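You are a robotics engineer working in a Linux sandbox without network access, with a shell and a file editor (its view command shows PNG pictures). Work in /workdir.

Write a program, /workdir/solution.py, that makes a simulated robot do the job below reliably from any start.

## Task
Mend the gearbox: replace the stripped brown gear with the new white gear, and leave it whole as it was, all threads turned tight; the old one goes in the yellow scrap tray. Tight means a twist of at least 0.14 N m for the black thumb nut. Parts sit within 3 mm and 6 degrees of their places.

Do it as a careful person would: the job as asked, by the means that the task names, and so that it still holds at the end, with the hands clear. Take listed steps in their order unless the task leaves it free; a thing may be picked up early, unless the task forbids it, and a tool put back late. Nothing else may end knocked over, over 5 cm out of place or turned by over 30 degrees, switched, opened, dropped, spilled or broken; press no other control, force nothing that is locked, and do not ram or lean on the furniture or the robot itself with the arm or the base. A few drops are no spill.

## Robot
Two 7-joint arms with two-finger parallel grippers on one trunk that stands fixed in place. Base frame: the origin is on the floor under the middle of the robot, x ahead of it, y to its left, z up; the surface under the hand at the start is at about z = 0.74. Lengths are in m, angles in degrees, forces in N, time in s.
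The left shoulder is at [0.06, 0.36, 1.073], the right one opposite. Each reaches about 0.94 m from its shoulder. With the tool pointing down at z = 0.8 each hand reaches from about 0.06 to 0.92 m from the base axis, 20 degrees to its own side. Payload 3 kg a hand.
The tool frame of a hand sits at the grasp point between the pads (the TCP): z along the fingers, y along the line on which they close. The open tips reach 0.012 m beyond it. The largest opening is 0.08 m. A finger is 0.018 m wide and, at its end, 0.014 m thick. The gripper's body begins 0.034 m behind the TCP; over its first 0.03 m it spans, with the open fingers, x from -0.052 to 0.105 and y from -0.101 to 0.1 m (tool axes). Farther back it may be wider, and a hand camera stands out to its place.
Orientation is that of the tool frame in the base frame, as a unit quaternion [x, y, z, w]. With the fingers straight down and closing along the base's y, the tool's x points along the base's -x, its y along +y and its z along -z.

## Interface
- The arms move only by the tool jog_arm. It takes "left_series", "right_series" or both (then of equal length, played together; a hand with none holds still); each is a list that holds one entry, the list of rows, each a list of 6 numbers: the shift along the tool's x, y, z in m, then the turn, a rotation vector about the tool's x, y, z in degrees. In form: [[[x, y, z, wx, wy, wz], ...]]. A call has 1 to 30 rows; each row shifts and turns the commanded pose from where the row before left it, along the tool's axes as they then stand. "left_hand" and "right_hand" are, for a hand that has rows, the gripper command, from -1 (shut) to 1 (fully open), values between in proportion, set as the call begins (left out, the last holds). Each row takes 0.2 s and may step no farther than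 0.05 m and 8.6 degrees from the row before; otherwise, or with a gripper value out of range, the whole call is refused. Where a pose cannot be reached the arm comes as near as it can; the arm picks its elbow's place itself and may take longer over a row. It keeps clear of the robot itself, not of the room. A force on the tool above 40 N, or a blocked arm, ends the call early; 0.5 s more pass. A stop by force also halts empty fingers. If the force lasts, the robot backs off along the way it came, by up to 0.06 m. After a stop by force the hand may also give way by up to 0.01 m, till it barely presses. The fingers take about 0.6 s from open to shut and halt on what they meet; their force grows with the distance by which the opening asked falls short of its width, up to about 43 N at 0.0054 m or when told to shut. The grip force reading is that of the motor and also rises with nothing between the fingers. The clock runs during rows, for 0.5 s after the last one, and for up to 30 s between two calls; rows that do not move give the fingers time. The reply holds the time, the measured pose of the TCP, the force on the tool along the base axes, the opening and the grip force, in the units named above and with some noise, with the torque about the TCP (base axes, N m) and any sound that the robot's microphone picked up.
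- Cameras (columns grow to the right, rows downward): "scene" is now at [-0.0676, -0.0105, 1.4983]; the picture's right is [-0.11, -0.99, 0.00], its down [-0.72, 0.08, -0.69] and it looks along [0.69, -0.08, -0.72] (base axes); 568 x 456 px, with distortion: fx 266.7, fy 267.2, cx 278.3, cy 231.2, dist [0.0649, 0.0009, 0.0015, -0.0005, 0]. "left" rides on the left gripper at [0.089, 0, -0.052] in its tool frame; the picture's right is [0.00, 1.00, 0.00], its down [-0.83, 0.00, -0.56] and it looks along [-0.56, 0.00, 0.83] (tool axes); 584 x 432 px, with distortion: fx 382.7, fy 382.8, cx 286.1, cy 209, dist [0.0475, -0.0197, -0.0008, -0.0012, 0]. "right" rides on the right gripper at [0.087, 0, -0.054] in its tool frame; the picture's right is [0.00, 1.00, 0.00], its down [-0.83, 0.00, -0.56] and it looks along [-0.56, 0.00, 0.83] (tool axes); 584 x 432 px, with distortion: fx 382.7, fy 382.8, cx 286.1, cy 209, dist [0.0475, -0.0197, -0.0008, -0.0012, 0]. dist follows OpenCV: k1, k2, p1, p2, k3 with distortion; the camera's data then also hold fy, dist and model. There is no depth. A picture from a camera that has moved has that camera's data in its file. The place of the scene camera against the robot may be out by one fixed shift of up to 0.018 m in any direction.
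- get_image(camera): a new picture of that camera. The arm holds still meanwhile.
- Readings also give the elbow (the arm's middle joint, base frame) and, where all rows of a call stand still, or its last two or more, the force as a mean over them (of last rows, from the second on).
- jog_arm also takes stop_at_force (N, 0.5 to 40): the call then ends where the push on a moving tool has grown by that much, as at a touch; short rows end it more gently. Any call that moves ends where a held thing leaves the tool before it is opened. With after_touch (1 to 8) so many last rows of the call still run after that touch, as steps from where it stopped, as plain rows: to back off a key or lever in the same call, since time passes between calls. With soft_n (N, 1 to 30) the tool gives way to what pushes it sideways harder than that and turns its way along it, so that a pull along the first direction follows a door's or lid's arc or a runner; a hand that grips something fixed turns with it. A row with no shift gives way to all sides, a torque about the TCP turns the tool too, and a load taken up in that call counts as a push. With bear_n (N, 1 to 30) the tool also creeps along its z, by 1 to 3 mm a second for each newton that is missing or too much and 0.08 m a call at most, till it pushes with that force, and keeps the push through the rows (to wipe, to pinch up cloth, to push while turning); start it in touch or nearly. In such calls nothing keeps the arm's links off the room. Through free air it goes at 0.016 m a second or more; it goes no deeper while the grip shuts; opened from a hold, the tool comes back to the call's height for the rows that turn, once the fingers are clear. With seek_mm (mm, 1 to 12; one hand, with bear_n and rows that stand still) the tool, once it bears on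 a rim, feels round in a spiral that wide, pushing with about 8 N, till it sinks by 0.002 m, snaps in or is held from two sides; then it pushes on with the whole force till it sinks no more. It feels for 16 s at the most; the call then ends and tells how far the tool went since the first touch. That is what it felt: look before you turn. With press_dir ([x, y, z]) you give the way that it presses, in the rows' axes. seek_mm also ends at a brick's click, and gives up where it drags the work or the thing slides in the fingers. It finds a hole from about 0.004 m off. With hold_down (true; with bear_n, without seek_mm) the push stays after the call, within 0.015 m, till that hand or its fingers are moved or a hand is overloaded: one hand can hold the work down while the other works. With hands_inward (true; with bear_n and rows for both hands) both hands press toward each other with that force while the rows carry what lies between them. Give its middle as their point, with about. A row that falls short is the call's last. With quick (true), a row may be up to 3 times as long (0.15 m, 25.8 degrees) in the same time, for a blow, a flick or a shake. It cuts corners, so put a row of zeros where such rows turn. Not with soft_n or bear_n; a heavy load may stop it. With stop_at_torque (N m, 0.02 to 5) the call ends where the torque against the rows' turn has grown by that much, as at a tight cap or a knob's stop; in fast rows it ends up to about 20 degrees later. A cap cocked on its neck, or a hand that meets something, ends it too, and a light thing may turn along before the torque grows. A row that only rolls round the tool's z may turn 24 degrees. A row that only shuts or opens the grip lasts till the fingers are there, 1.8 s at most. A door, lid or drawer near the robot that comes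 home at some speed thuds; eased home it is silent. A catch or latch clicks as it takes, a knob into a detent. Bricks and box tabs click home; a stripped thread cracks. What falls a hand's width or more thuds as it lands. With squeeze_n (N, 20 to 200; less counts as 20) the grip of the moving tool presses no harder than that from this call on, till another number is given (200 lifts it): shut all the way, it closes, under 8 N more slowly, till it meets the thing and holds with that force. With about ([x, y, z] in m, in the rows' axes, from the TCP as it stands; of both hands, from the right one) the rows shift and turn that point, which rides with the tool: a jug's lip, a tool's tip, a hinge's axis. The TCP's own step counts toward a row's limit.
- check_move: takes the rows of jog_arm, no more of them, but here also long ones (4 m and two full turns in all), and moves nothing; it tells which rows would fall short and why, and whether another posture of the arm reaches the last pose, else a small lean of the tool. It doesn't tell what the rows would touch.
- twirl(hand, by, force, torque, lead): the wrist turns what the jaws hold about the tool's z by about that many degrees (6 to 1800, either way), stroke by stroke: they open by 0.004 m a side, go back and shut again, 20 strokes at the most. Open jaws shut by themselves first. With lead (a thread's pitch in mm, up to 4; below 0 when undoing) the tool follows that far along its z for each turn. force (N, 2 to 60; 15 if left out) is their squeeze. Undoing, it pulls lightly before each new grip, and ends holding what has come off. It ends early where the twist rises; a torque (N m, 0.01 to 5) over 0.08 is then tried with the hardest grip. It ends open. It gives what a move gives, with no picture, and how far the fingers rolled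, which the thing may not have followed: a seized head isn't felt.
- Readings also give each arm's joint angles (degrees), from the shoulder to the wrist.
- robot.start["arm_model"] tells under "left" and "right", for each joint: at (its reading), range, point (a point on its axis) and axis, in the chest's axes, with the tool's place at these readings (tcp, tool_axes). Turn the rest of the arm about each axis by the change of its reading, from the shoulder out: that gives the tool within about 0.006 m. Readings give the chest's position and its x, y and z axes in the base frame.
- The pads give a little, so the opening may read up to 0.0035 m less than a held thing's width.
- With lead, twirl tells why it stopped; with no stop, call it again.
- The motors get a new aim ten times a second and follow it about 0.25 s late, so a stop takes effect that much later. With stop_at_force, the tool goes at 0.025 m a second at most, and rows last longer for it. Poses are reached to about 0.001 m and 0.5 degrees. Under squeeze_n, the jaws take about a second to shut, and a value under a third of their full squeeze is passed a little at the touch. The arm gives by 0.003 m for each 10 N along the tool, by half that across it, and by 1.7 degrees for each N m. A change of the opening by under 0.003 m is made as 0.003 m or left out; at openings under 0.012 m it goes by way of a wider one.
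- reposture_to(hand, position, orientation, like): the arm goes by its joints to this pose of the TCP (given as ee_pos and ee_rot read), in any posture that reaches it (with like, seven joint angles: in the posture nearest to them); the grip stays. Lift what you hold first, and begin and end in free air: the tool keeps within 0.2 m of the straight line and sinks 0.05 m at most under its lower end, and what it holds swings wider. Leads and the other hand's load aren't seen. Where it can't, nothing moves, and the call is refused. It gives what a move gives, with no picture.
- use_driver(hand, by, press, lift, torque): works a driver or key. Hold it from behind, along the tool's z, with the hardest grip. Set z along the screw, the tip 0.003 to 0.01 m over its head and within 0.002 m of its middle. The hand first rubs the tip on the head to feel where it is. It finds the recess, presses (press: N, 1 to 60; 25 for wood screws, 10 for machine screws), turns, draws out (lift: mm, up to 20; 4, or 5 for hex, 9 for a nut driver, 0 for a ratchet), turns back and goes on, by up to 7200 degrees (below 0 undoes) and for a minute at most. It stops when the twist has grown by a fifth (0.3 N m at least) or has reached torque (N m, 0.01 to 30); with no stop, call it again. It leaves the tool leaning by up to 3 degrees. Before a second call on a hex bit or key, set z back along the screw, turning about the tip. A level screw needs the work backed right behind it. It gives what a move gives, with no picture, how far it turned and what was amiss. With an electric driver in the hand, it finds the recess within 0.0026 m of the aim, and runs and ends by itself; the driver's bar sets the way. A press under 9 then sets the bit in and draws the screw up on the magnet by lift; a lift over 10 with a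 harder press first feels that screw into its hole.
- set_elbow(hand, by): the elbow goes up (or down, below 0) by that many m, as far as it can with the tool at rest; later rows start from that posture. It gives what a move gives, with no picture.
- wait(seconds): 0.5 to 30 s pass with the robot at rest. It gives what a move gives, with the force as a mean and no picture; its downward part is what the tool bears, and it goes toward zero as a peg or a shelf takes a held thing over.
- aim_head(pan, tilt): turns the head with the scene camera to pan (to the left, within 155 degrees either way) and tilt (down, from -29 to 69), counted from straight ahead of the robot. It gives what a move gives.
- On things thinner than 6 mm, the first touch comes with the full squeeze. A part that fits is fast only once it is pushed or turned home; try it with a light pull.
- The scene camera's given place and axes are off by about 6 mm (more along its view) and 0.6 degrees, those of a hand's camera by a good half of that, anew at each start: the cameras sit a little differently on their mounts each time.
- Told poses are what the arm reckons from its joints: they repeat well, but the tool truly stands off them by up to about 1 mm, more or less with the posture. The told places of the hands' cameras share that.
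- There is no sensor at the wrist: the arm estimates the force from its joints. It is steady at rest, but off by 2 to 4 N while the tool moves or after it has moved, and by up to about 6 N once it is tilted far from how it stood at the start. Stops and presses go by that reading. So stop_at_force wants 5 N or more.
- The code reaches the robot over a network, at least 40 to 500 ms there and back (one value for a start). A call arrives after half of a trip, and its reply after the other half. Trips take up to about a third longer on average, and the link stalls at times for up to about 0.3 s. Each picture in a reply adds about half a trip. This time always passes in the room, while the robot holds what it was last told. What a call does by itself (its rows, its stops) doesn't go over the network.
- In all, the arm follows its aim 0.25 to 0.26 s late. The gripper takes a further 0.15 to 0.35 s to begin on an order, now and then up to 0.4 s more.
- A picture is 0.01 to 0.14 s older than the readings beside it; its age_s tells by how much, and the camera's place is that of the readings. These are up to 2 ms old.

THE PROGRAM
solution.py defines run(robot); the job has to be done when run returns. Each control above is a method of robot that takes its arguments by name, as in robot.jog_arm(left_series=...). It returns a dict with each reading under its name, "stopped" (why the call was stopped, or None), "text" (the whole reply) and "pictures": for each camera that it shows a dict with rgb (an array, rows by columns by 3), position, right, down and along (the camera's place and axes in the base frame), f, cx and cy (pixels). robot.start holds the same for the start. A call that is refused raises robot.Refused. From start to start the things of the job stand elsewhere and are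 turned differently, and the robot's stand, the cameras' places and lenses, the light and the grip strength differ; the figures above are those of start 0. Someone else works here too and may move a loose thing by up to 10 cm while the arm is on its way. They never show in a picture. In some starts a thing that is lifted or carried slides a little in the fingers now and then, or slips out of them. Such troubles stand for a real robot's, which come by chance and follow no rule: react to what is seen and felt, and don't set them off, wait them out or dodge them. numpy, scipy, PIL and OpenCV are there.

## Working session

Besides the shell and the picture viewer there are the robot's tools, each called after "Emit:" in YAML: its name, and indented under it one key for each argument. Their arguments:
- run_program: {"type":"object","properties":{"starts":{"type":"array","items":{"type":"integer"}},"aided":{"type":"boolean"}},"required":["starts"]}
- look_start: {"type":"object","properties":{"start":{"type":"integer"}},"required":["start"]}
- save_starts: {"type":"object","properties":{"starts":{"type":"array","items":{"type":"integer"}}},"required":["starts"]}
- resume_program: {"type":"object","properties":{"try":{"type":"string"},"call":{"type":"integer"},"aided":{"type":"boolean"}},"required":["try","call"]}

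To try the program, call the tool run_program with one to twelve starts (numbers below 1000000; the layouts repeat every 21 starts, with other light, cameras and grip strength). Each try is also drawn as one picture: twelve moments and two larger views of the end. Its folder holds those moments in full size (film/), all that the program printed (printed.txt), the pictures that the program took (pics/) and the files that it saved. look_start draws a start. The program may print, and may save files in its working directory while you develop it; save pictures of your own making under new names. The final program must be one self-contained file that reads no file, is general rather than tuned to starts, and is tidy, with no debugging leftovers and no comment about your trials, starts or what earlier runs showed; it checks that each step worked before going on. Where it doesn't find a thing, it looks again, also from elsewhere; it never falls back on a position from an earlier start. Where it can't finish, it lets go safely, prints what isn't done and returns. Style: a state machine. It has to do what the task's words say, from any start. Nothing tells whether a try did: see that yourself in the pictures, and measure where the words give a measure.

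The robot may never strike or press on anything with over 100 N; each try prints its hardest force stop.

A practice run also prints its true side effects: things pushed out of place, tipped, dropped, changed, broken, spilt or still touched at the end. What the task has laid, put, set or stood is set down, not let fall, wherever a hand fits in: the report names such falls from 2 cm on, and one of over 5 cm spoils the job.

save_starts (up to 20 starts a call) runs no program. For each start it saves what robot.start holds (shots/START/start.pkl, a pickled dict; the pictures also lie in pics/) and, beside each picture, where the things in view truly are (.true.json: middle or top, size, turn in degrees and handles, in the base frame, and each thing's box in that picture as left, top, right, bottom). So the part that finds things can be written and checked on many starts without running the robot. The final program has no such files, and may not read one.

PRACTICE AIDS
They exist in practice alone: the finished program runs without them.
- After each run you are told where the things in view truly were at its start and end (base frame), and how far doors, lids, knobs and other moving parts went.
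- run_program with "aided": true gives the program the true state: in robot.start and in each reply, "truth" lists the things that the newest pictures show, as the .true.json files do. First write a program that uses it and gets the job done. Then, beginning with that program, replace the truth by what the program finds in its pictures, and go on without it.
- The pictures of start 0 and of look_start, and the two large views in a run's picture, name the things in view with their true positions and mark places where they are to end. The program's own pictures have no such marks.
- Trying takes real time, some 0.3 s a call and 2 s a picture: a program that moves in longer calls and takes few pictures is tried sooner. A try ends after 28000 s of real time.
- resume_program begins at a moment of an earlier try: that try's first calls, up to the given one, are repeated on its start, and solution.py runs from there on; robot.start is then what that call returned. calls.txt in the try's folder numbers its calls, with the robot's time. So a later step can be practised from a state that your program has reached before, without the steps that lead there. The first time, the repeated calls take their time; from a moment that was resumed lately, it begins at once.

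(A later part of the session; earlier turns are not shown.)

Emit:
run_program:
  starts: [2,3,4,7,10,12]
  aided: true

```text
start 2: the program ran to its end; ended at 68 s after 40 calls; force stops 0; side effects: none; picture: runs/011_start2/film.png
truly, at the start (base frame, m): new white gear middle [0.711, 0.146, 0.751], turned -177.0 degrees; large green gear middle [0.735, -0.029, 0.766], turned -90.0 degrees; clear gearbox cover middle [0.735, -0.022, 0.788], turned -90.0 degrees; black thumb nut middle [0.735, -0.072, 0.79], turned -90.0 degrees; stripped brown gear middle [0.735, 0.002, 0.765], turned -90.0 degrees; scrap top [0.664, -0.164, 0.744], turned -90.0 degrees; yellow scrap tray middle [0.664, -0.164, 0.751], turned -90.0 degrees; white block middle [0.838, 0.144, 0.752], turned -22.0 degrees; green block middle [0.843, 0.196, 0.752], turned -39.0 degrees; orange block middle [0.843, 0.092, 0.752], turned -5.0 degrees; front carton flap middle [0.878, 0.337, 0.825], turned to 25.0 degrees (shut 180.0, open 0.0); red block middle [0.885, 0.2, 0.752], turned -90.0 degrees; yellow block middle [0.89, 0.148, 0.752], turned -73.0 degrees; blue block middle [0.885, 0.096, 0.752], turned -56.0 degrees
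truly, at the end (base frame, m): new white gear middle [0.712, 0.146, 0.751], turned -177.0 degrees; large green gear middle [0.735, -0.029, 0.766], turned -90.0 degrees; clear gearbox cover middle [0.735, -0.022, 0.788], turned -90.0 degrees; black thumb nut middle [0.735, -0.072, 0.79], turned -90.0 degrees; stripped brown gear middle [0.735, 0.002, 0.765], turned -90.0 degrees; scrap top [0.664, -0.164, 0.744], turned -90.0 degrees; white block middle [0.838, 0.144, 0.752], turned -22.0 degrees; green block middle [0.843, 0.196, 0.752], turned -39.0 degrees; orange block middle [0.843, 0.092, 0.752], turned -5.0 degrees; blue block middle [0.885, 0.096, 0.752], turned -56.0 degrees; red block middle [0.885, 0.2, 0.752], turned -90.0 degrees; front carton flap middle [0.878, 0.337, 0.825], turned to 25.0 degrees (shut 180.0, open 0.0); belt speed dial middle [0.995, 0.026, 0.786], turned to 0.0 degrees (shut -120.0, open 120.0); small carton middle [0.952, 0.337, 0.775], turned -90.0 degrees; yellow scrap tray middle [0.664, -0.164, 0.751], turned -90.0 degrees; cross screwdriver middle [0.845, -0.16, 0.755], turned -82.0 degrees
truly, parts that move: front carton flap turns from 180 (shut) to 0 (open) degrees: 25 at the start, 25 to 25 on the way, 25 at the end; belt speed dial turns from -120 (shut) to 120 (open) degrees: 0 at the start, 0 to 0 on the way, 0 at the end; belt toggle switch turns from 0 (shut) to 25 (open) degrees: 0 at the start, 0 to 0 on the way, 0 at the end
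right 0 5.5 [ 0.1  0.1 -0.1] [23.0, 51.3, 5.3, 71.0, -5.1, 57.9, 62.9]
right 1 8.7 [ 0.1 -0.1  0.7] [13.1, 39.5, 13.3, 102.8, -22.4, 17.7, 15.7]
right 2 11.9 [ 0.   0.  -0.8] [7.6, 55.2, 28.5, 70.3, -26.3, 60.6, -47.5]
left 0 20.5 [ 0.1  0.4 -1.7] [24.8, 57.1, 7.8, 60.9, -7.5, 62.5, -57.5]
left 1 23.7 [-0.2 -0.2  0.5] [33.1, 41.4, -3.7, 98.1, 6.9, 18.7, -5.2]
left 2 26.9 [-0.8 -0.5  0.1] [39.5, 57.8, -16.7, 61.0, 15.8, 63.1, 53.2]
start 26.9 tcp [ 0.7342 -0.0225  0.8651] [-0.8 -0.5  0.1] w 0.0799 0.0 [([0.711, 0.146, 0.751], -177.0, 0)] []
above 29.9 tcp [0.7108 0.1459 0.8339] [-0.2 -0.1 -0.1] w 0.03 0.1 [([0.711, 0.146, 0.751], -177.0, 0)] [[0.664, -0.164, 0.751]]
lifted 36.2 tcp [0.7105 0.1461 0.8283] [-0.5  0.1 -0.7] w 0.0122 40.7 [([0.711, 0.146, 0.815], -177.0, 0)] [[0.664, -0.164, 0.751]]
carried 39.0 tcp [0.7164 0.0077 0.8281] [ 0.4 -0.5 -0.9] w 0.0122 41.0 [([0.717, 0.008, 0.815], -177.0, 0)] [[0.664, -0.164, 0.751], [1.107, -0.071, 0.754]]
   !! 44.3 stopped in row 7 (left hand): the force on the tool changed by as much as was asked; the c False
put 47.9 tcp [0.7104 0.1459 0.8338] [-0.6 -0.1 -0.2] w 0.0303 0.0 [([0.711, 0.146, 0.751], -177.0, 0)] [[0.664, -0.164, 0.751]]
above 49.7 tcp [0.7104 0.146  0.8337] [-0.6  0.  -0.3] w 0.0303 0.0 [([0.711, 0.146, 0.751], -177.0, 0)] [[0.664, -0.164, 0.751]]
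lifted 56.1 tcp [0.7106 0.1456 0.8288] [-0.4 -0.4 -0.2] w 0.0122 41.2 [([0.711, 0.146, 0.815], -177.0, 0)] [[0.664, -0.164, 0.751]]
carried 58.8 tcp [0.7164 0.0082 0.8282] [ 0.4 -0.  -0.8] w 0.0122 40.7 [([0.717, 0.009, 0.815], -177.0, 0)] [[0.664, -0.164, 0.751], [1.107, -0.071, 0.754]]
   !! 64.1 stopped in row 7 (left hand): the force on the tool changed by as much as was asked; the c False
put 67.5 tcp [0.7107 0.1464 0.8343] [-0.3  0.4  0.3] w 0.0303 0.0 [([0.712, 0.146, 0.751], -177.0, 0)] [[0.664, -0.164, 0.751]]

start 3: the program ran to its end; ended at 53 s after 40 calls; force stops 0; side effects: none; picture: runs/011_start3/film.png
truly, at the start (base frame, m): new white gear middle [0.611, 0.022, 0.751], turned 83.0 degrees; large green gear middle [0.685, 0.071, 0.766], turned -90.0 degrees; clear gearbox cover middle [0.685, 0.078, 0.788], turned -90.0 degrees; black thumb nut middle [0.685, 0.028, 0.79], turned -90.0 degrees; stripped brown gear middle [0.685, 0.102, 0.765], turned -90.0 degrees; scrap top [0.64, -0.097, 0.744], turned -80.0 degrees; yellow scrap tray middle [0.64, -0.097, 0.751], turned -80.0 degrees; white block middle [0.788, 0.244, 0.752], turned -22.0 degrees; orange block middle [0.793, 0.192, 0.752], turned -5.0 degrees; green block middle [0.793, 0.296, 0.752], turned -39.0 degrees; parts scale tare button middle [0.824, -0.275, 0.759], slid to -0.0 (shut 0.0, open 0.002); cross screwdriver middle [0.795, -0.06, 0.755], turned -82.0 degrees; blue block middle [0.835, 0.196, 0.752], turned -56.0 degrees; yellow block middle [0.84, 0.248, 0.752], turned -73.0 degrees; red block middle [0.835, 0.3, 0.752], turned -90.0 degrees
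truly, at the end (base frame, m): new white gear middle [0.611, 0.022, 0.751], turned 86.0 degrees; large green gear middle [0.685, 0.071, 0.766], turned -90.0 degrees; clear gearbox cover middle [0.685, 0.078, 0.788], turned -90.0 degrees; stripped brown gear middle [0.685, 0.102, 0.765], turned -90.0 degrees; scrap top [0.64, -0.097, 0.744], turned -80.0 degrees; yellow scrap tray middle [0.64, -0.097, 0.751], turned -80.0 degrees; cross screwdriver middle [0.795, -0.06, 0.755], turned -82.0 degrees; orange block middle [0.793, 0.192, 0.752], turned -5.0 degrees; white block middle [0.788, 0.244, 0.752], turned -22.0 degrees; blue block middle [0.835, 0.196, 0.752], turned -56.0 degrees; yellow block middle [0.84, 0.248, 0.752], turned -73.0 degrees; green block middle [0.793, 0.296, 0.752], turned -39.0 degrees; red block middle [0.835, 0.3, 0.752], turned -90.0 degrees; parts scale tare button middle [0.824, -0.275, 0.759], slid to -0.0 (shut 0.0, open 0.002); parts scale middle [0.91, -0.22, 0.749], turned -90.0 degrees
truly, parts that move: parts scale tare button slides from 0 (shut) to 2 (open) mm: -0 at the start, -0 to -0 on the way, -0 at the end; belt speed dial turns from -120 (shut) to 120 (open) degrees: 0 at the start, 0 to 0 on the way, 0 at the end; belt toggle switch turns from 0 (shut) to 25 (open) degrees: 0 at the start, 0 to 0 on the way, 0 at the end
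right 0 4.5 [-0.8  0.3  0.1] [30.6, 53.3, 6.8, 67.6, -6.2, 59.4, 63.0]
right 1 7.0 [0.1 0.1 0.1] [21.1, 40.8, 14.0, 100.6, -24.1, 18.8, 16.9]
right 2 9.5 [-0.1 -0.2  0.5] [16.6, 57.3, 29.2, 66.5, -27.2, 62.6, -47.7]
left 0 16.8 [-0.1  0.5 -0.8] [18.9, 38.2, 6.2, 94.7, -5.2, 47.5, -57.7]
left 1 19.3 [0.5 0.  0.8] [29.2, 29.6, -4.0, 119.9, 9.5, 8.6, -7.6]
left 2 21.7 [-0.3 -0.6 -0.8] [43.7, 40.7, -22.8, 94.0, 18.9, 49.4, 48.4]
start 21.7 tcp [0.6847 0.0774 0.8642] [-0.3 -0.6 -0.8] w 0.08 0.1 [([0.611, 0.022, 0.751], 83.0, 0)] []
above 24.4 tcp [0.6113 0.0223 0.8347] [0.3 0.3 0.7] w 0.0304 0.1 [([0.611, 0.022, 0.751], 83.0, 0)] [[0.64, -0.097, 0.751]]
lifted 29.4 tcp [0.6109 0.0222 0.8285] [-0.1  0.2 -0.5] w 0.0121 47.5 [([0.611, 0.023, 0.816], 83.0, 1)] [[0.64, -0.097, 0.751]]
carried 31.0 tcp [0.6679 0.1129 0.8296] [-0.1  0.4  0.6] w 0.0121 47.3 [([0.667, 0.113, 0.817], 83.0, 1)] [[0.64, -0.097, 0.751], [1.057, 0.03, 0.754]]
   !! 35.2 stopped in row 6 (left hand): the force on the tool changed by as much as was asked; the c False
put 38.1 tcp [0.6106 0.0232 0.8341] [-0.4  1.2  0.1] w 0.03 0.0 [([0.611, 0.022, 0.751], 83.0, 0)] [[0.64, -0.097, 0.751]]
above 39.1 tcp [0.6107 0.0216 0.834 ] [-0.3 -0.4 -0. ] w 0.03 0.1 [([0.611, 0.022, 0.751], 83.0, 0)] [[0.64, -0.097, 0.751]]
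lifted 44.1 tcp [0.6107 0.0219 0.8278] [-0.3 -0.1 -1.2] w 0.0125 46.9 [([0.61, 0.023, 0.814], 86.0, 0)] [[0.64, -0.097, 0.751]]
carried 45.8 tcp [0.6675 0.1132 0.8293] [-0.5  0.7  0.3] w 0.0125 47.0 [([0.667, 0.114, 0.816], 87.0, 1)] [[0.64, -0.097, 0.751], [1.057, 0.03, 0.754]]
   !! 49.7 stopped in row 6 (left hand): the force on the tool changed by as much as was asked; the c False
put 52.7 tcp [0.6103 0.0226 0.8344] [-0.7  0.6  0.4] w 0.0304 0.0 [([0.611, 0.022, 0.751], 86.0, 0)] [[0.64, -0.097, 0.751]]

start 4: the program ran to its end; ended at 63 s after 40 calls; force stops 0; side effects: none; picture: runs/011_start4/film.png
truly, at the start (base frame, m): new white gear middle [0.728, -0.134, 0.751], turned 80.0 degrees; large green gear middle [0.735, 0.021, 0.766], turned -90.0 degrees; clear gearbox cover middle [0.735, 0.028, 0.788], turned -90.0 degrees; black thumb nut middle [0.735, -0.022, 0.79], turned -90.0 degrees; stripped brown gear middle [0.735, 0.052, 0.765], turned -90.0 degrees; scrap top [0.626, 0.052, 0.744], turned -131.0 degrees; front carton flap middle [0.878, 0.387, 0.825], turned to 25.0 degrees (shut 180.0, open 0.0); green block middle [0.843, 0.246, 0.752], turned -39.0 degrees; yellow scrap tray middle [0.626, 0.052, 0.751], turned -131.0 degrees; white block middle [0.838, 0.194, 0.752], turned -22.0 degrees; orange block middle [0.843, 0.142, 0.752], turned -5.0 degrees; red block middle [0.885, 0.25, 0.752], turned -90.0 degrees; right carton flap middle [0.952, 0.306, 0.827], turned to 38.0 degrees (shut 180.0, open 0.0); yellow block middle [0.89, 0.198, 0.752], turned -73.0 degrees; blue block middle [0.885, 0.146, 0.752], turned -56.0 degrees; sixth signal lead middle [0.892, 0.477, 0.75]
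truly, at the end (base frame, m): new white gear middle [0.729, -0.135, 0.751], turned 80.0 degrees; large green gear middle [0.735, 0.021, 0.766], turned -90.0 degrees; clear gearbox cover middle [0.735, 0.028, 0.788], turned -90.0 degrees; black thumb nut middle [0.735, -0.022, 0.79], turned -90.0 degrees; stripped brown gear middle [0.735, 0.052, 0.765], turned -90.0 degrees; scrap top [0.626, 0.052, 0.744], turned -131.0 degrees; cross screwdriver middle [0.845, -0.11, 0.755], turned -82.0 degrees; yellow scrap tray middle [0.626, 0.052, 0.751], turned -131.0 degrees; parts scale middle [0.96, -0.27, 0.749], turned -90.0 degrees; orange block middle [0.843, 0.142, 0.752], turned -5.0 degrees; blue block middle [0.885, 0.146, 0.752], turned -56.0 degrees; white block middle [0.838, 0.194, 0.752], turned -22.0 degrees; yellow block middle [0.89, 0.198, 0.752], turned -73.0 degrees; catch tray middle [1.107, -0.021, 0.754], turned -90.0 degrees; green block middle [0.843, 0.246, 0.752], turned -39.0 degrees; red block middle [0.885, 0.25, 0.752], turned -90.0 degrees
truly, parts that move: front carton flap turns from 180 (shut) to 0 (open) degrees: 25 at the start, 25 to 25 on the way, 25 at the end; right carton flap turns from 180 (shut) to 0 (open) degrees: 38 at the start, 38 to 38 on the way, 38 at the end; belt speed dial turns from -120 (shut) to 120 (open) degrees: 0 at the start, 0 to 0 on the way, 0 at the end; belt toggle switch turns from 0 (shut) to 25 (open) degrees: 0 at the start, 0 to 0 on the way, 0 at the end
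left 0 5.6 [-0.3  0.2  0.3] [14.8, 51.7, 16.6, 72.1, -15.6, 58.2, -53.0]
left 1 8.5 [ 0.  -0.1  0.4] [22.2, 38.1, 3.9, 104.3, -5.2, 15.8, 2.8]
left 2 11.4 [-0.1  0.5 -0.7] [32.0, 51.1, -8.6, 71.7, 8.0, 58.0, 55.5]
right 0 19.5 [1.5 0.4 0.5] [28.0, 57.9, 3.2, 58.8, -3.1, 63.2, 61.7]
right 1 22.3 [ 0.8 -0.3  0.2] [19.0, 42.7, 11.3, 96.6, -19.4, 20.3, 13.6]
right 2 25.2 [-0.1  0.1 -0.6] [15.4, 60.8, 25.7, 58.4, -24.2, 65.6, -50.4]
start 25.2 tcp [0.7349 0.0281 0.8644] [-0.1  0.1 -0.6] w 0.0799 0.0 [([0.728, -0.134, 0.751], 80.0, 0)] []
above 28.2 tcp [ 0.7278 -0.1341  0.8348] [-0.2 -0.1  0.8] w 0.0304 0.1 [([0.728, -0.134, 0.751], 80.0, 0)] [[0.626, 0.052, 0.751], [1.107, -0.021, 0.754]]
lifted 34.0 tcp [ 0.728  -0.1341  0.8291] [ 0.  -0.1  0.1] w 0.0125 41.5 [([0.728, -0.135, 0.816], 80.0, 1)] [[0.626, 0.052, 0.751], [1.107, -0.021, 0.754]]
carried 36.6 tcp [0.7148 0.0452 0.8294] [-1.3 -0.4  0.4] w 0.0125 42.0 [([0.715, 0.045, 0.817], 80.0, 1)] [[0.626, 0.052, 0.751]]
   !! 41.8 stopped in row 6 (right hand): the force on the tool changed by as much as was asked; the  False
put 44.9 tcp [ 0.7273 -0.1341  0.8335] [-0.7 -0.1 -0.5] w 0.0305 0.1 [([0.729, -0.135, 0.751], 80.0, 0)] [[0.626, 0.052, 0.751], [1.107, -0.021, 0.754]]
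above 46.4 tcp [ 0.7292 -0.1353  0.8342] [ 0.2 -0.3  0.2] w 0.0305 0.1 [([0.729, -0.135, 0.751], 80.0, 0)] [[0.626, 0.052, 0.751], [1.107, -0.021, 0.754]]
lifted 52.1 tcp [ 0.7288 -0.1357  0.828 ] [-0.2 -0.7 -1. ] w 0.0125 41.7 [([0.729, -0.136, 0.815], 80.0, 1)] [[0.626, 0.052, 0.751], [1.107, -0.021, 0.754]]
carried 54.7 tcp [0.7162 0.0462 0.8286] [ 0.2  0.6 -0.4] w 0.0125 42.3 [([0.717, 0.046, 0.815], 80.0, 1)] [[0.626, 0.052, 0.751]]
   !! 59.5 stopped in row 5 (right hand): the force on the tool changed by as much as was asked; the  False
put 62.8 tcp [ 0.7293 -0.1354  0.8341] [ 0.3 -0.4  0.1] w 0.0305 0.0 [([0.729, -0.135, 0.751], 80.0, 0)] [[0.626, 0.052, 0.751], [1.107, -0.021, 0.754]]

start 7: the program ran to its end; ended at 64 s after 40 calls; force stops 0; side effects: none; picture: runs/011_start7/film.png
truly, at the start (base frame, m): new white gear middle [0.643, 0.11, 0.751], turned -12.0 degrees; large green gear middle [0.685, -0.079, 0.766], turned -90.0 degrees; clear gearbox cover middle [0.685, -0.072, 0.788], turned -90.0 degrees; black thumb nut middle [0.685, -0.122, 0.79], turned -90.0 degrees; stripped brown gear middle [0.685, -0.048, 0.765], turned -90.0 degrees; scrap top [0.577, -0.054, 0.744], turned -157.0 degrees; front carton flap middle [0.828, 0.287, 0.825], turned to 25.0 degrees (shut 180.0, open 0.0); parts scale tare button middle [0.824, -0.425, 0.759], slid to -0.0 (shut 0.0, open 0.002); green block middle [0.793, 0.146, 0.752], turned -39.0 degrees; cross screwdriver middle [0.795, -0.21, 0.755], turned -82.0 degrees; white block middle [0.788, 0.094, 0.752], turned -22.0 degrees; right carton flap middle [0.902, 0.206, 0.827], turned to 38.0 degrees (shut 180.0, open 0.0); orange block middle [0.793, 0.042, 0.752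], turned -5.0 degrees; yellow scrap tray middle [0.577, -0.054, 0.751], turned -157.0 degrees; red block middle [0.835, 0.15, 0.752], turned -90.0 degrees; yellow block middle [0.84, 0.098, 0.752], turned -73.0 degrees
truly, at the end (base frame, m): new white gear middle [0.643, 0.108, 0.751], turned -11.0 degrees; large green gear middle [0.685, -0.079, 0.766], turned -90.0 degrees; clear gearbox cover middle [0.685, -0.072, 0.788], turned -90.0 degrees; black thumb nut middle [0.685, -0.122, 0.79], turned -90.0 degrees; stripped brown gear middle [0.685, -0.048, 0.765], turned -90.0 degrees; scrap top [0.577, -0.054, 0.744], turned -157.0 degrees; white block middle [0.788, 0.094, 0.752], turned -22.0 degrees; green block middle [0.793, 0.146, 0.752], turned -39.0 degrees; orange block middle [0.793, 0.042, 0.752], turned -5.0 degrees; yellow scrap tray middle [0.577, -0.054, 0.751], turned -157.0 degrees; red block middle [0.835, 0.15, 0.752], turned -90.0 degrees; blue block middle [0.835, 0.046, 0.752], turned -56.0 degrees; front carton flap middle [0.828, 0.287, 0.825], turned to 25.0 degrees (shut 180.0, open 0.0); small carton middle [0.902, 0.287, 0.775], turned -90.0 degrees; cross screwdriver middle [0.795, -0.21, 0.755], turned -82.0 degrees; left carton flap middle [0.902, 0.373, 0.811], turned to -0.0 degrees (shut 180.0, open 0.0)
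truly, parts that move: front carton flap turns from 180 (shut) to 0 (open) degrees: 25 at the start, 25 to 25 on the way, 25 at the end; parts scale tare button slides from 0 (shut) to 2 (open) mm: -0 at the start, -0 to -0 on the way, -0 at the end; right carton flap turns from 180 (shut) to 0 (open) degrees: 38 at the start, 38 to 38 on the way, 38 at the end; belt speed dial turns from -120 (shut) to 120 (open) degrees: 0 at the start, 0 to 0 on the way, 0 at the end; belt toggle switch turns from 0 (shut) to 25 (open) degrees: 0 at the start, 0 to 0 on the way, 0 at the end; left carton flap turns from 180 (shut) to 0 (open) degrees: -0 at the start, -0 to -0 on the way, -0 at the end
right 0 5.5 [ 0.1  0.1 -0.6] [20.4, 38.6, 5.1, 93.9, -3.9, 47.7, 62.7]
right 1 8.5 [-0.1 -0.3  0.9] [12.1, 30.5, 10.5, 118.5, -24.2, 10.2, 19.2]
right 2 11.4 [-0.2 -0.6 -0.5] [-1.2, 43.3, 30.9, 93.1, -26.5, 51.1, -44.5]
left 0 19.1 [-0.3 -0.3  0.4] [27.7, 52.9, 10.4, 68.7, -9.4, 59.2, -56.2]
left 1 22.1 [0.5 0.5 0.2] [36.9, 39.1, -2.2, 102.4, 4.1, 16.6, -3.3]
left 2 25.0 [-0.3 -0.4 -0.1] [45.0, 53.5, -15.5, 68.7, 14.0, 59.6, 53.2]
start 25.0 tcp [ 0.6847 -0.0724  0.8649] [-0.3 -0.4 -0.1] w 0.08 0.1 [([0.643, 0.11, 0.751], -12.0, 0)] []
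above 27.6 tcp [0.6432 0.11   0.8342] [0.2 0.  0.2] w 0.0299 0.1 [([0.643, 0.11, 0.751], -12.0, 0)] [[0.577, -0.054, 0.751]]
lifted 33.4 tcp [0.6426 0.1103 0.8286] [-0.4  0.3 -0.4] w 0.0125 37.0 [([0.643, 0.11, 0.816], -12.0, 0)] [[0.577, -0.054, 0.751]]
carried 36.0 tcp [ 0.6669 -0.0405  0.8288] [ 0.3 -0.4 -0.2] w 0.0125 37.0 [([0.667, -0.04, 0.816], -12.0, 0)] [[0.577, -0.054, 0.751]]
   !! 41.2 stopped in row 7 (left hand): the force on the tool changed by as much as was asked; the c False
put 44.3 tcp [0.6423 0.1092 0.834 ] [-0.7 -0.8 -0. ] w 0.0304 0.1 [([0.643, 0.109, 0.751], -12.0, 0)] [[0.577, -0.054, 0.751]]
above 45.9 tcp [0.6436 0.1092 0.8335] [ 0.6  0.2 -0.5] w 0.0304 0.0 [([0.643, 0.109, 0.751], -12.0, 0)] [[0.577, -0.054, 0.751]]
lifted 51.7 tcp [0.6426 0.1083 0.8294] [-0.4 -0.7  0.4] w 0.0125 36.9 [([0.643, 0.108, 0.817], -11.0, 1)] [[0.577, -0.054, 0.751]]
carried 54.5 tcp [ 0.6671 -0.0394  0.829 ] [0.5 0.7 0. ] w 0.0125 37.0 [([0.667, -0.04, 0.816], -11.0, 1)] [[0.577, -0.054, 0.751]]
   !! 60.0 stopped in row 7 (left hand): the force on the tool changed by as much as was asked; the c False
put 63.3 tcp [0.643  0.1085 0.834 ] [ 0.  -0.5 -0. ] w 0.0304 0.0 [([0.643, 0.108, 0.751], -11.0, 0)] [[0.577, -0.054, 0.751]]

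start 10: the program ran to its end; ended at 67 s after 40 calls; force stops 0; side effects: none; picture: runs/011_start10/film.png
truly, at the start (base frame, m): new white gear middle [0.592, 0.201, 0.751], turned -4.0 degrees; large green gear middle [0.735, 0.071, 0.766], turned -90.0 degrees; clear gearbox cover middle [0.735, 0.078, 0.788], turned -90.0 degrees; black thumb nut middle [0.735, 0.028, 0.79], turned -90.0 degrees; stripped brown gear middle [0.735, 0.102, 0.765], turned -90.0 degrees; scrap top [0.71, -0.081, 0.744], turned -123.0 degrees; yellow scrap tray middle [0.71, -0.081, 0.751], turned -123.0 degrees; parts scale tare button middle [0.874, -0.275, 0.759], slid to -0.0 (shut 0.0, open 0.002); cross screwdriver middle [0.845, -0.06, 0.755], turned -82.0 degrees; parts scale middle [0.96, -0.22, 0.749], turned -90.0 degrees
truly, at the end (base frame, m): new white gear middle [0.592, 0.201, 0.751], turned -4.0 degrees; large green gear middle [0.735, 0.071, 0.766], turned -90.0 degrees; clear gearbox cover middle [0.735, 0.078, 0.788], turned -90.0 degrees; stripped brown gear middle [0.735, 0.102, 0.765], turned -90.0 degrees; scrap top [0.71, -0.081, 0.744], turned -123.0 degrees; orange block middle [0.843, 0.192, 0.752], turned -5.0 degrees; green block middle [0.843, 0.296, 0.752], turned -39.0 degrees; yellow scrap tray middle [0.71, -0.081, 0.751], turned -123.0 degrees; cross screwdriver middle [0.845, -0.06, 0.755], turned -82.0 degrees; small carton middle [0.952, 0.437, 0.775], turned -90.0 degrees
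truly, parts that move: parts scale tare button slides from 0 (shut) to 2 (open) mm: -0 at the start, -0 to -0 on the way, -0 at the end; belt speed dial turns from -120 (shut) to 120 (open) degrees: 0 at the start, 0 to 0 on the way, 0 at the end; belt toggle switch turns from 0 (shut) to 25 (open) degrees: 0 at the start, 0 to 0 on the way, 0 at the end; front carton flap turns from 180 (shut) to 0 (open) degrees: 25 at the start, 25 to 25 on the way, 25 at the end
right 0 5.1 [0.5 0.1 0.2] [30.5, 59.6, 4.5, 55.9, -4.3, 64.5, 62.1]
right 1 8.2 [ 0.  -0.3  0.3] [21.4, 46.9, 13.1, 89.1, -19.8, 23.9, 12.6]
right 2 11.3 [-0.8  0.2 -0.2] [19.3, 62.5, 25.8, 55.1, -24.7, 67.1, -50.6]
left 0 19.7 [-0.1 -1.  -0.1] [16.8, 46.5, 7.9, 80.0, -7.4, 53.9, -56.5]
left 1 22.8 [0.4 0.9 0.8] [25.9, 35.2, -3.1, 109.3, 6.2, 13.7, -5.1]
left 2 25.9 [-0.3 -0.1 -0.8] [35.6, 47.7, -17.3, 79.8, 15.8, 55.0, 51.3]
start 25.9 tcp [0.7347 0.0779 0.8642] [-0.3 -0.1 -0.8] w 0.08 0.0 [([0.592, 0.201, 0.751], -4.0, 0)] []
above 28.9 tcp [0.592  0.2007 0.8335] [ 0.  -0.3 -0.5] w 0.0298 0.0 [([0.592, 0.201, 0.751], -4.0, 0)] [[0.71, -0.081, 0.751]]
lifted 35.1 tcp [0.591  0.2004 0.8286] [-1.  -0.6 -0.4] w 0.0125 43.4 [([0.591, 0.201, 0.816], -4.0, 0)] [[0.71, -0.081, 0.751]]
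carried 37.8 tcp [0.717  0.108  0.8302] [1.2 0.3 1.2] w 0.0125 43.7 [([0.716, 0.108, 0.817], -4.0, 0)] [[0.71, -0.081, 0.751], [1.107, 0.029, 0.754]]
   !! 43.2 stopped in row 6 (left hand): the force on the tool changed by as much as was asked; the c False
put 46.6 tcp [0.5909 0.2012 0.834 ] [-1.1  0.2 -0. ] w 0.0304 0.0 [([0.592, 0.201, 0.751], -4.0, 0)] [[0.71, -0.081, 0.751]]
above 48.4 tcp [0.5921 0.2012 0.8337] [ 0.1  0.2 -0.3] w 0.0304 0.1 [([0.592, 0.201, 0.751], -4.0, 0)] [[0.71, -0.081, 0.751]]
lifted 54.6 tcp [0.5919 0.2016 0.8287] [-0.1  0.6 -0.3] w 0.0125 43.5 [([0.592, 0.201, 0.816], -4.0, 1)] [[0.71, -0.081, 0.751]]
carried 57.3 tcp [0.7163 0.1076 0.8285] [ 0.5 -0.1 -0.5] w 0.0125 44.4 [([0.717, 0.107, 0.816], -4.0, 1)] [[0.71, -0.081, 0.751], [1.107, 0.029, 0.754]]
   !! 62.9 stopped in row 7 (left hand): the force on the tool changed by as much as was asked; the c False
put 66.4 tcp [0.5923 0.201  0.8338] [ 0.3  0.  -0.2] w 0.0304 0.1 [([0.592, 0.201, 0.751], -4.0, 0)] [[0.71, -0.081, 0.751]]

start 12: the program ran to its end; ended at 64 s after 40 calls; force stops 0; side effects: none; picture: runs/011_start12/film.png
truly, at the start (base frame, m): new white gear middle [0.798, 0.16, 0.751], turned -97.0 degrees; large green gear middle [0.785, 0.021, 0.766], turned -90.0 degrees; clear gearbox cover middle [0.785, 0.028, 0.788], turned -90.0 degrees; black thumb nut middle [0.785, -0.022, 0.79], turned -90.0 degrees; stripped brown gear middle [0.785, 0.052, 0.765], turned -90.0 degrees; scrap top [0.733, -0.127, 0.744], turned -60.0 degrees; yellow scrap tray middle [0.733, -0.127, 0.751], turned -60.0 degrees; cross screwdriver middle [0.895, -0.11, 0.755], turned -82.0 degrees
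truly, at the end (base frame, m): new white gear middle [0.798, 0.162, 0.751], turned -97.0 degrees; large green gear middle [0.785, 0.021, 0.766], turned -90.0 degrees; clear gearbox cover middle [0.785, 0.028, 0.788], turned -90.0 degrees; stripped brown gear middle [0.785, 0.052, 0.765], turned -90.0 degrees; scrap top [0.733, -0.127, 0.744], turned -60.0 degrees; white block middle [0.888, 0.194, 0.752], turned -22.0 degrees; orange block middle [0.893, 0.142, 0.752], turned -5.0 degrees; green block middle [0.893, 0.246, 0.752], turned -39.0 degrees; blue block middle [0.935, 0.146, 0.752], turned -56.0 degrees; yellow block middle [0.94, 0.198, 0.752], turned -73.0 degrees; red block middle [0.935, 0.25, 0.752], turned -90.0 degrees; cross screwdriver middle [0.895, -0.11, 0.755], turned -82.0 degrees; yellow scrap tray middle [0.733, -0.127, 0.751], turned -60.0 degrees; small carton middle [1.002, 0.387, 0.775], turned -90.0 degrees; catch tray middle [1.157, -0.02, 0.754], turned -90.0 degrees
truly, parts that move: parts scale tare button slides from 0 (shut) to 2 (open) mm: -0 at the start, -0 to -0 on the way, -0 at the end; front carton flap turns from 180 (shut) to 0 (open) degrees: 25 at the start, 25 to 25 on the way, 25 at the end; belt speed dial turns from -120 (shut) to 120 (open) degrees: 0 at the start, 0 to 0 on the way, 0 at the end; belt toggle switch turns from 0 (shut) to 25 (open) degrees: 0 at the start, 0 to 0 on the way, 0 at the end
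right 0 4.9 [-0.7  0.5  0.2] [27.2, 60.6, 1.9, 53.9, -2.1, 65.7, 61.4]
right 1 8.0 [ 1.2 -0.6 -0.4] [18.8, 49.7, 11.1, 83.6, -16.4, 25.6, 9.9]
right 2 11.1 [-0.8  0.1 -0.5] [15.9, 62.8, 23.4, 53.8, -22.3, 67.2, -51.5]
left 0 19.6 [ 2.2  1.7 -1.4] [22.1, 59.8, 4.2, 55.7, -4.2, 65.0, -58.7]
left 1 22.6 [-0.6  0.   0.1] [31.1, 44.9, -7.0, 92.0, 11.6, 21.6, -8.0]
left 2 25.6 [-0.7  0.6 -0.1] [35.5, 60.5, -19.7, 56.8, 18.8, 65.5, 52.2]
start 25.6 tcp [0.7707 0.0348 0.8649] [-0.7  0.6 -0.1] w 0.08 0.0 [([0.798, 0.16, 0.751], -97.0, 0)] []
above 28.6 tcp [0.7985 0.1601 0.8347] [0.5 0.1 0.7] w 0.0301 0.1 [([0.798, 0.16, 0.751], -97.0, 0)] [[0.733, -0.127, 0.751], [1.157, -0.02, 0.754]]
lifted 34.8 tcp [0.7979 0.1606 0.8288] [-0.1  0.6 -0.2] w 0.0122 41.3 [([0.799, 0.161, 0.817], -98.0, 0)] [[0.733, -0.127, 0.751], [1.157, -0.02, 0.754]]
carried 37.1 tcp [0.7659 0.0566 0.8302] [ 0.2 -0.6  1.2] w 0.0122 41.3 [([0.767, 0.058, 0.818], -98.0, 0)] [[0.733, -0.127, 0.751], [1.157, -0.02, 0.754]]
   !! 41.9 stopped in row 6 (left hand): the force on the tool changed by as much as was asked; the c False
put 45.0 tcp [0.7988 0.1599 0.8336] [ 0.8 -0.1 -0.4] w 0.0304 0.0 [([0.798, 0.161, 0.751], -98.0, 0)] [[0.733, -0.127, 0.751], [1.157, -0.02, 0.754]]
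above 46.6 tcp [0.7977 0.161  0.8341] [-0.3  0.   0.1] w 0.0304 0.0 [([0.798, 0.161, 0.751], -98.0, 0)] [[0.733, -0.127, 0.751], [1.157, -0.02, 0.754]]
lifted 52.7 tcp [0.798  0.1602 0.8287] [ 0.  -0.8 -0.3] w 0.0122 40.7 [([0.798, 0.162, 0.816], -97.0, 0)] [[0.733, -0.127, 0.751], [1.157, -0.02, 0.754]]
carried 54.9 tcp [0.7656 0.0576 0.8286] [-0.1  0.4 -0.4] w 0.0122 40.0 [([0.766, 0.059, 0.815], -97.0, 0)] [[0.733, -0.127, 0.751], [1.157, -0.02, 0.754]]
   !! 59.8 stopped in row 7 (left hand): the force on the tool changed by as much as was asked; the c False
put 63.2 tcp [0.7977 0.1613 0.8341] [-0.3  0.3  0.1] w 0.0301 0.0 [([0.798, 0.162, 0.751], -97.0, 0)] [[0.733, -0.127, 0.751], [1.157, -0.02, 0.754]]
```

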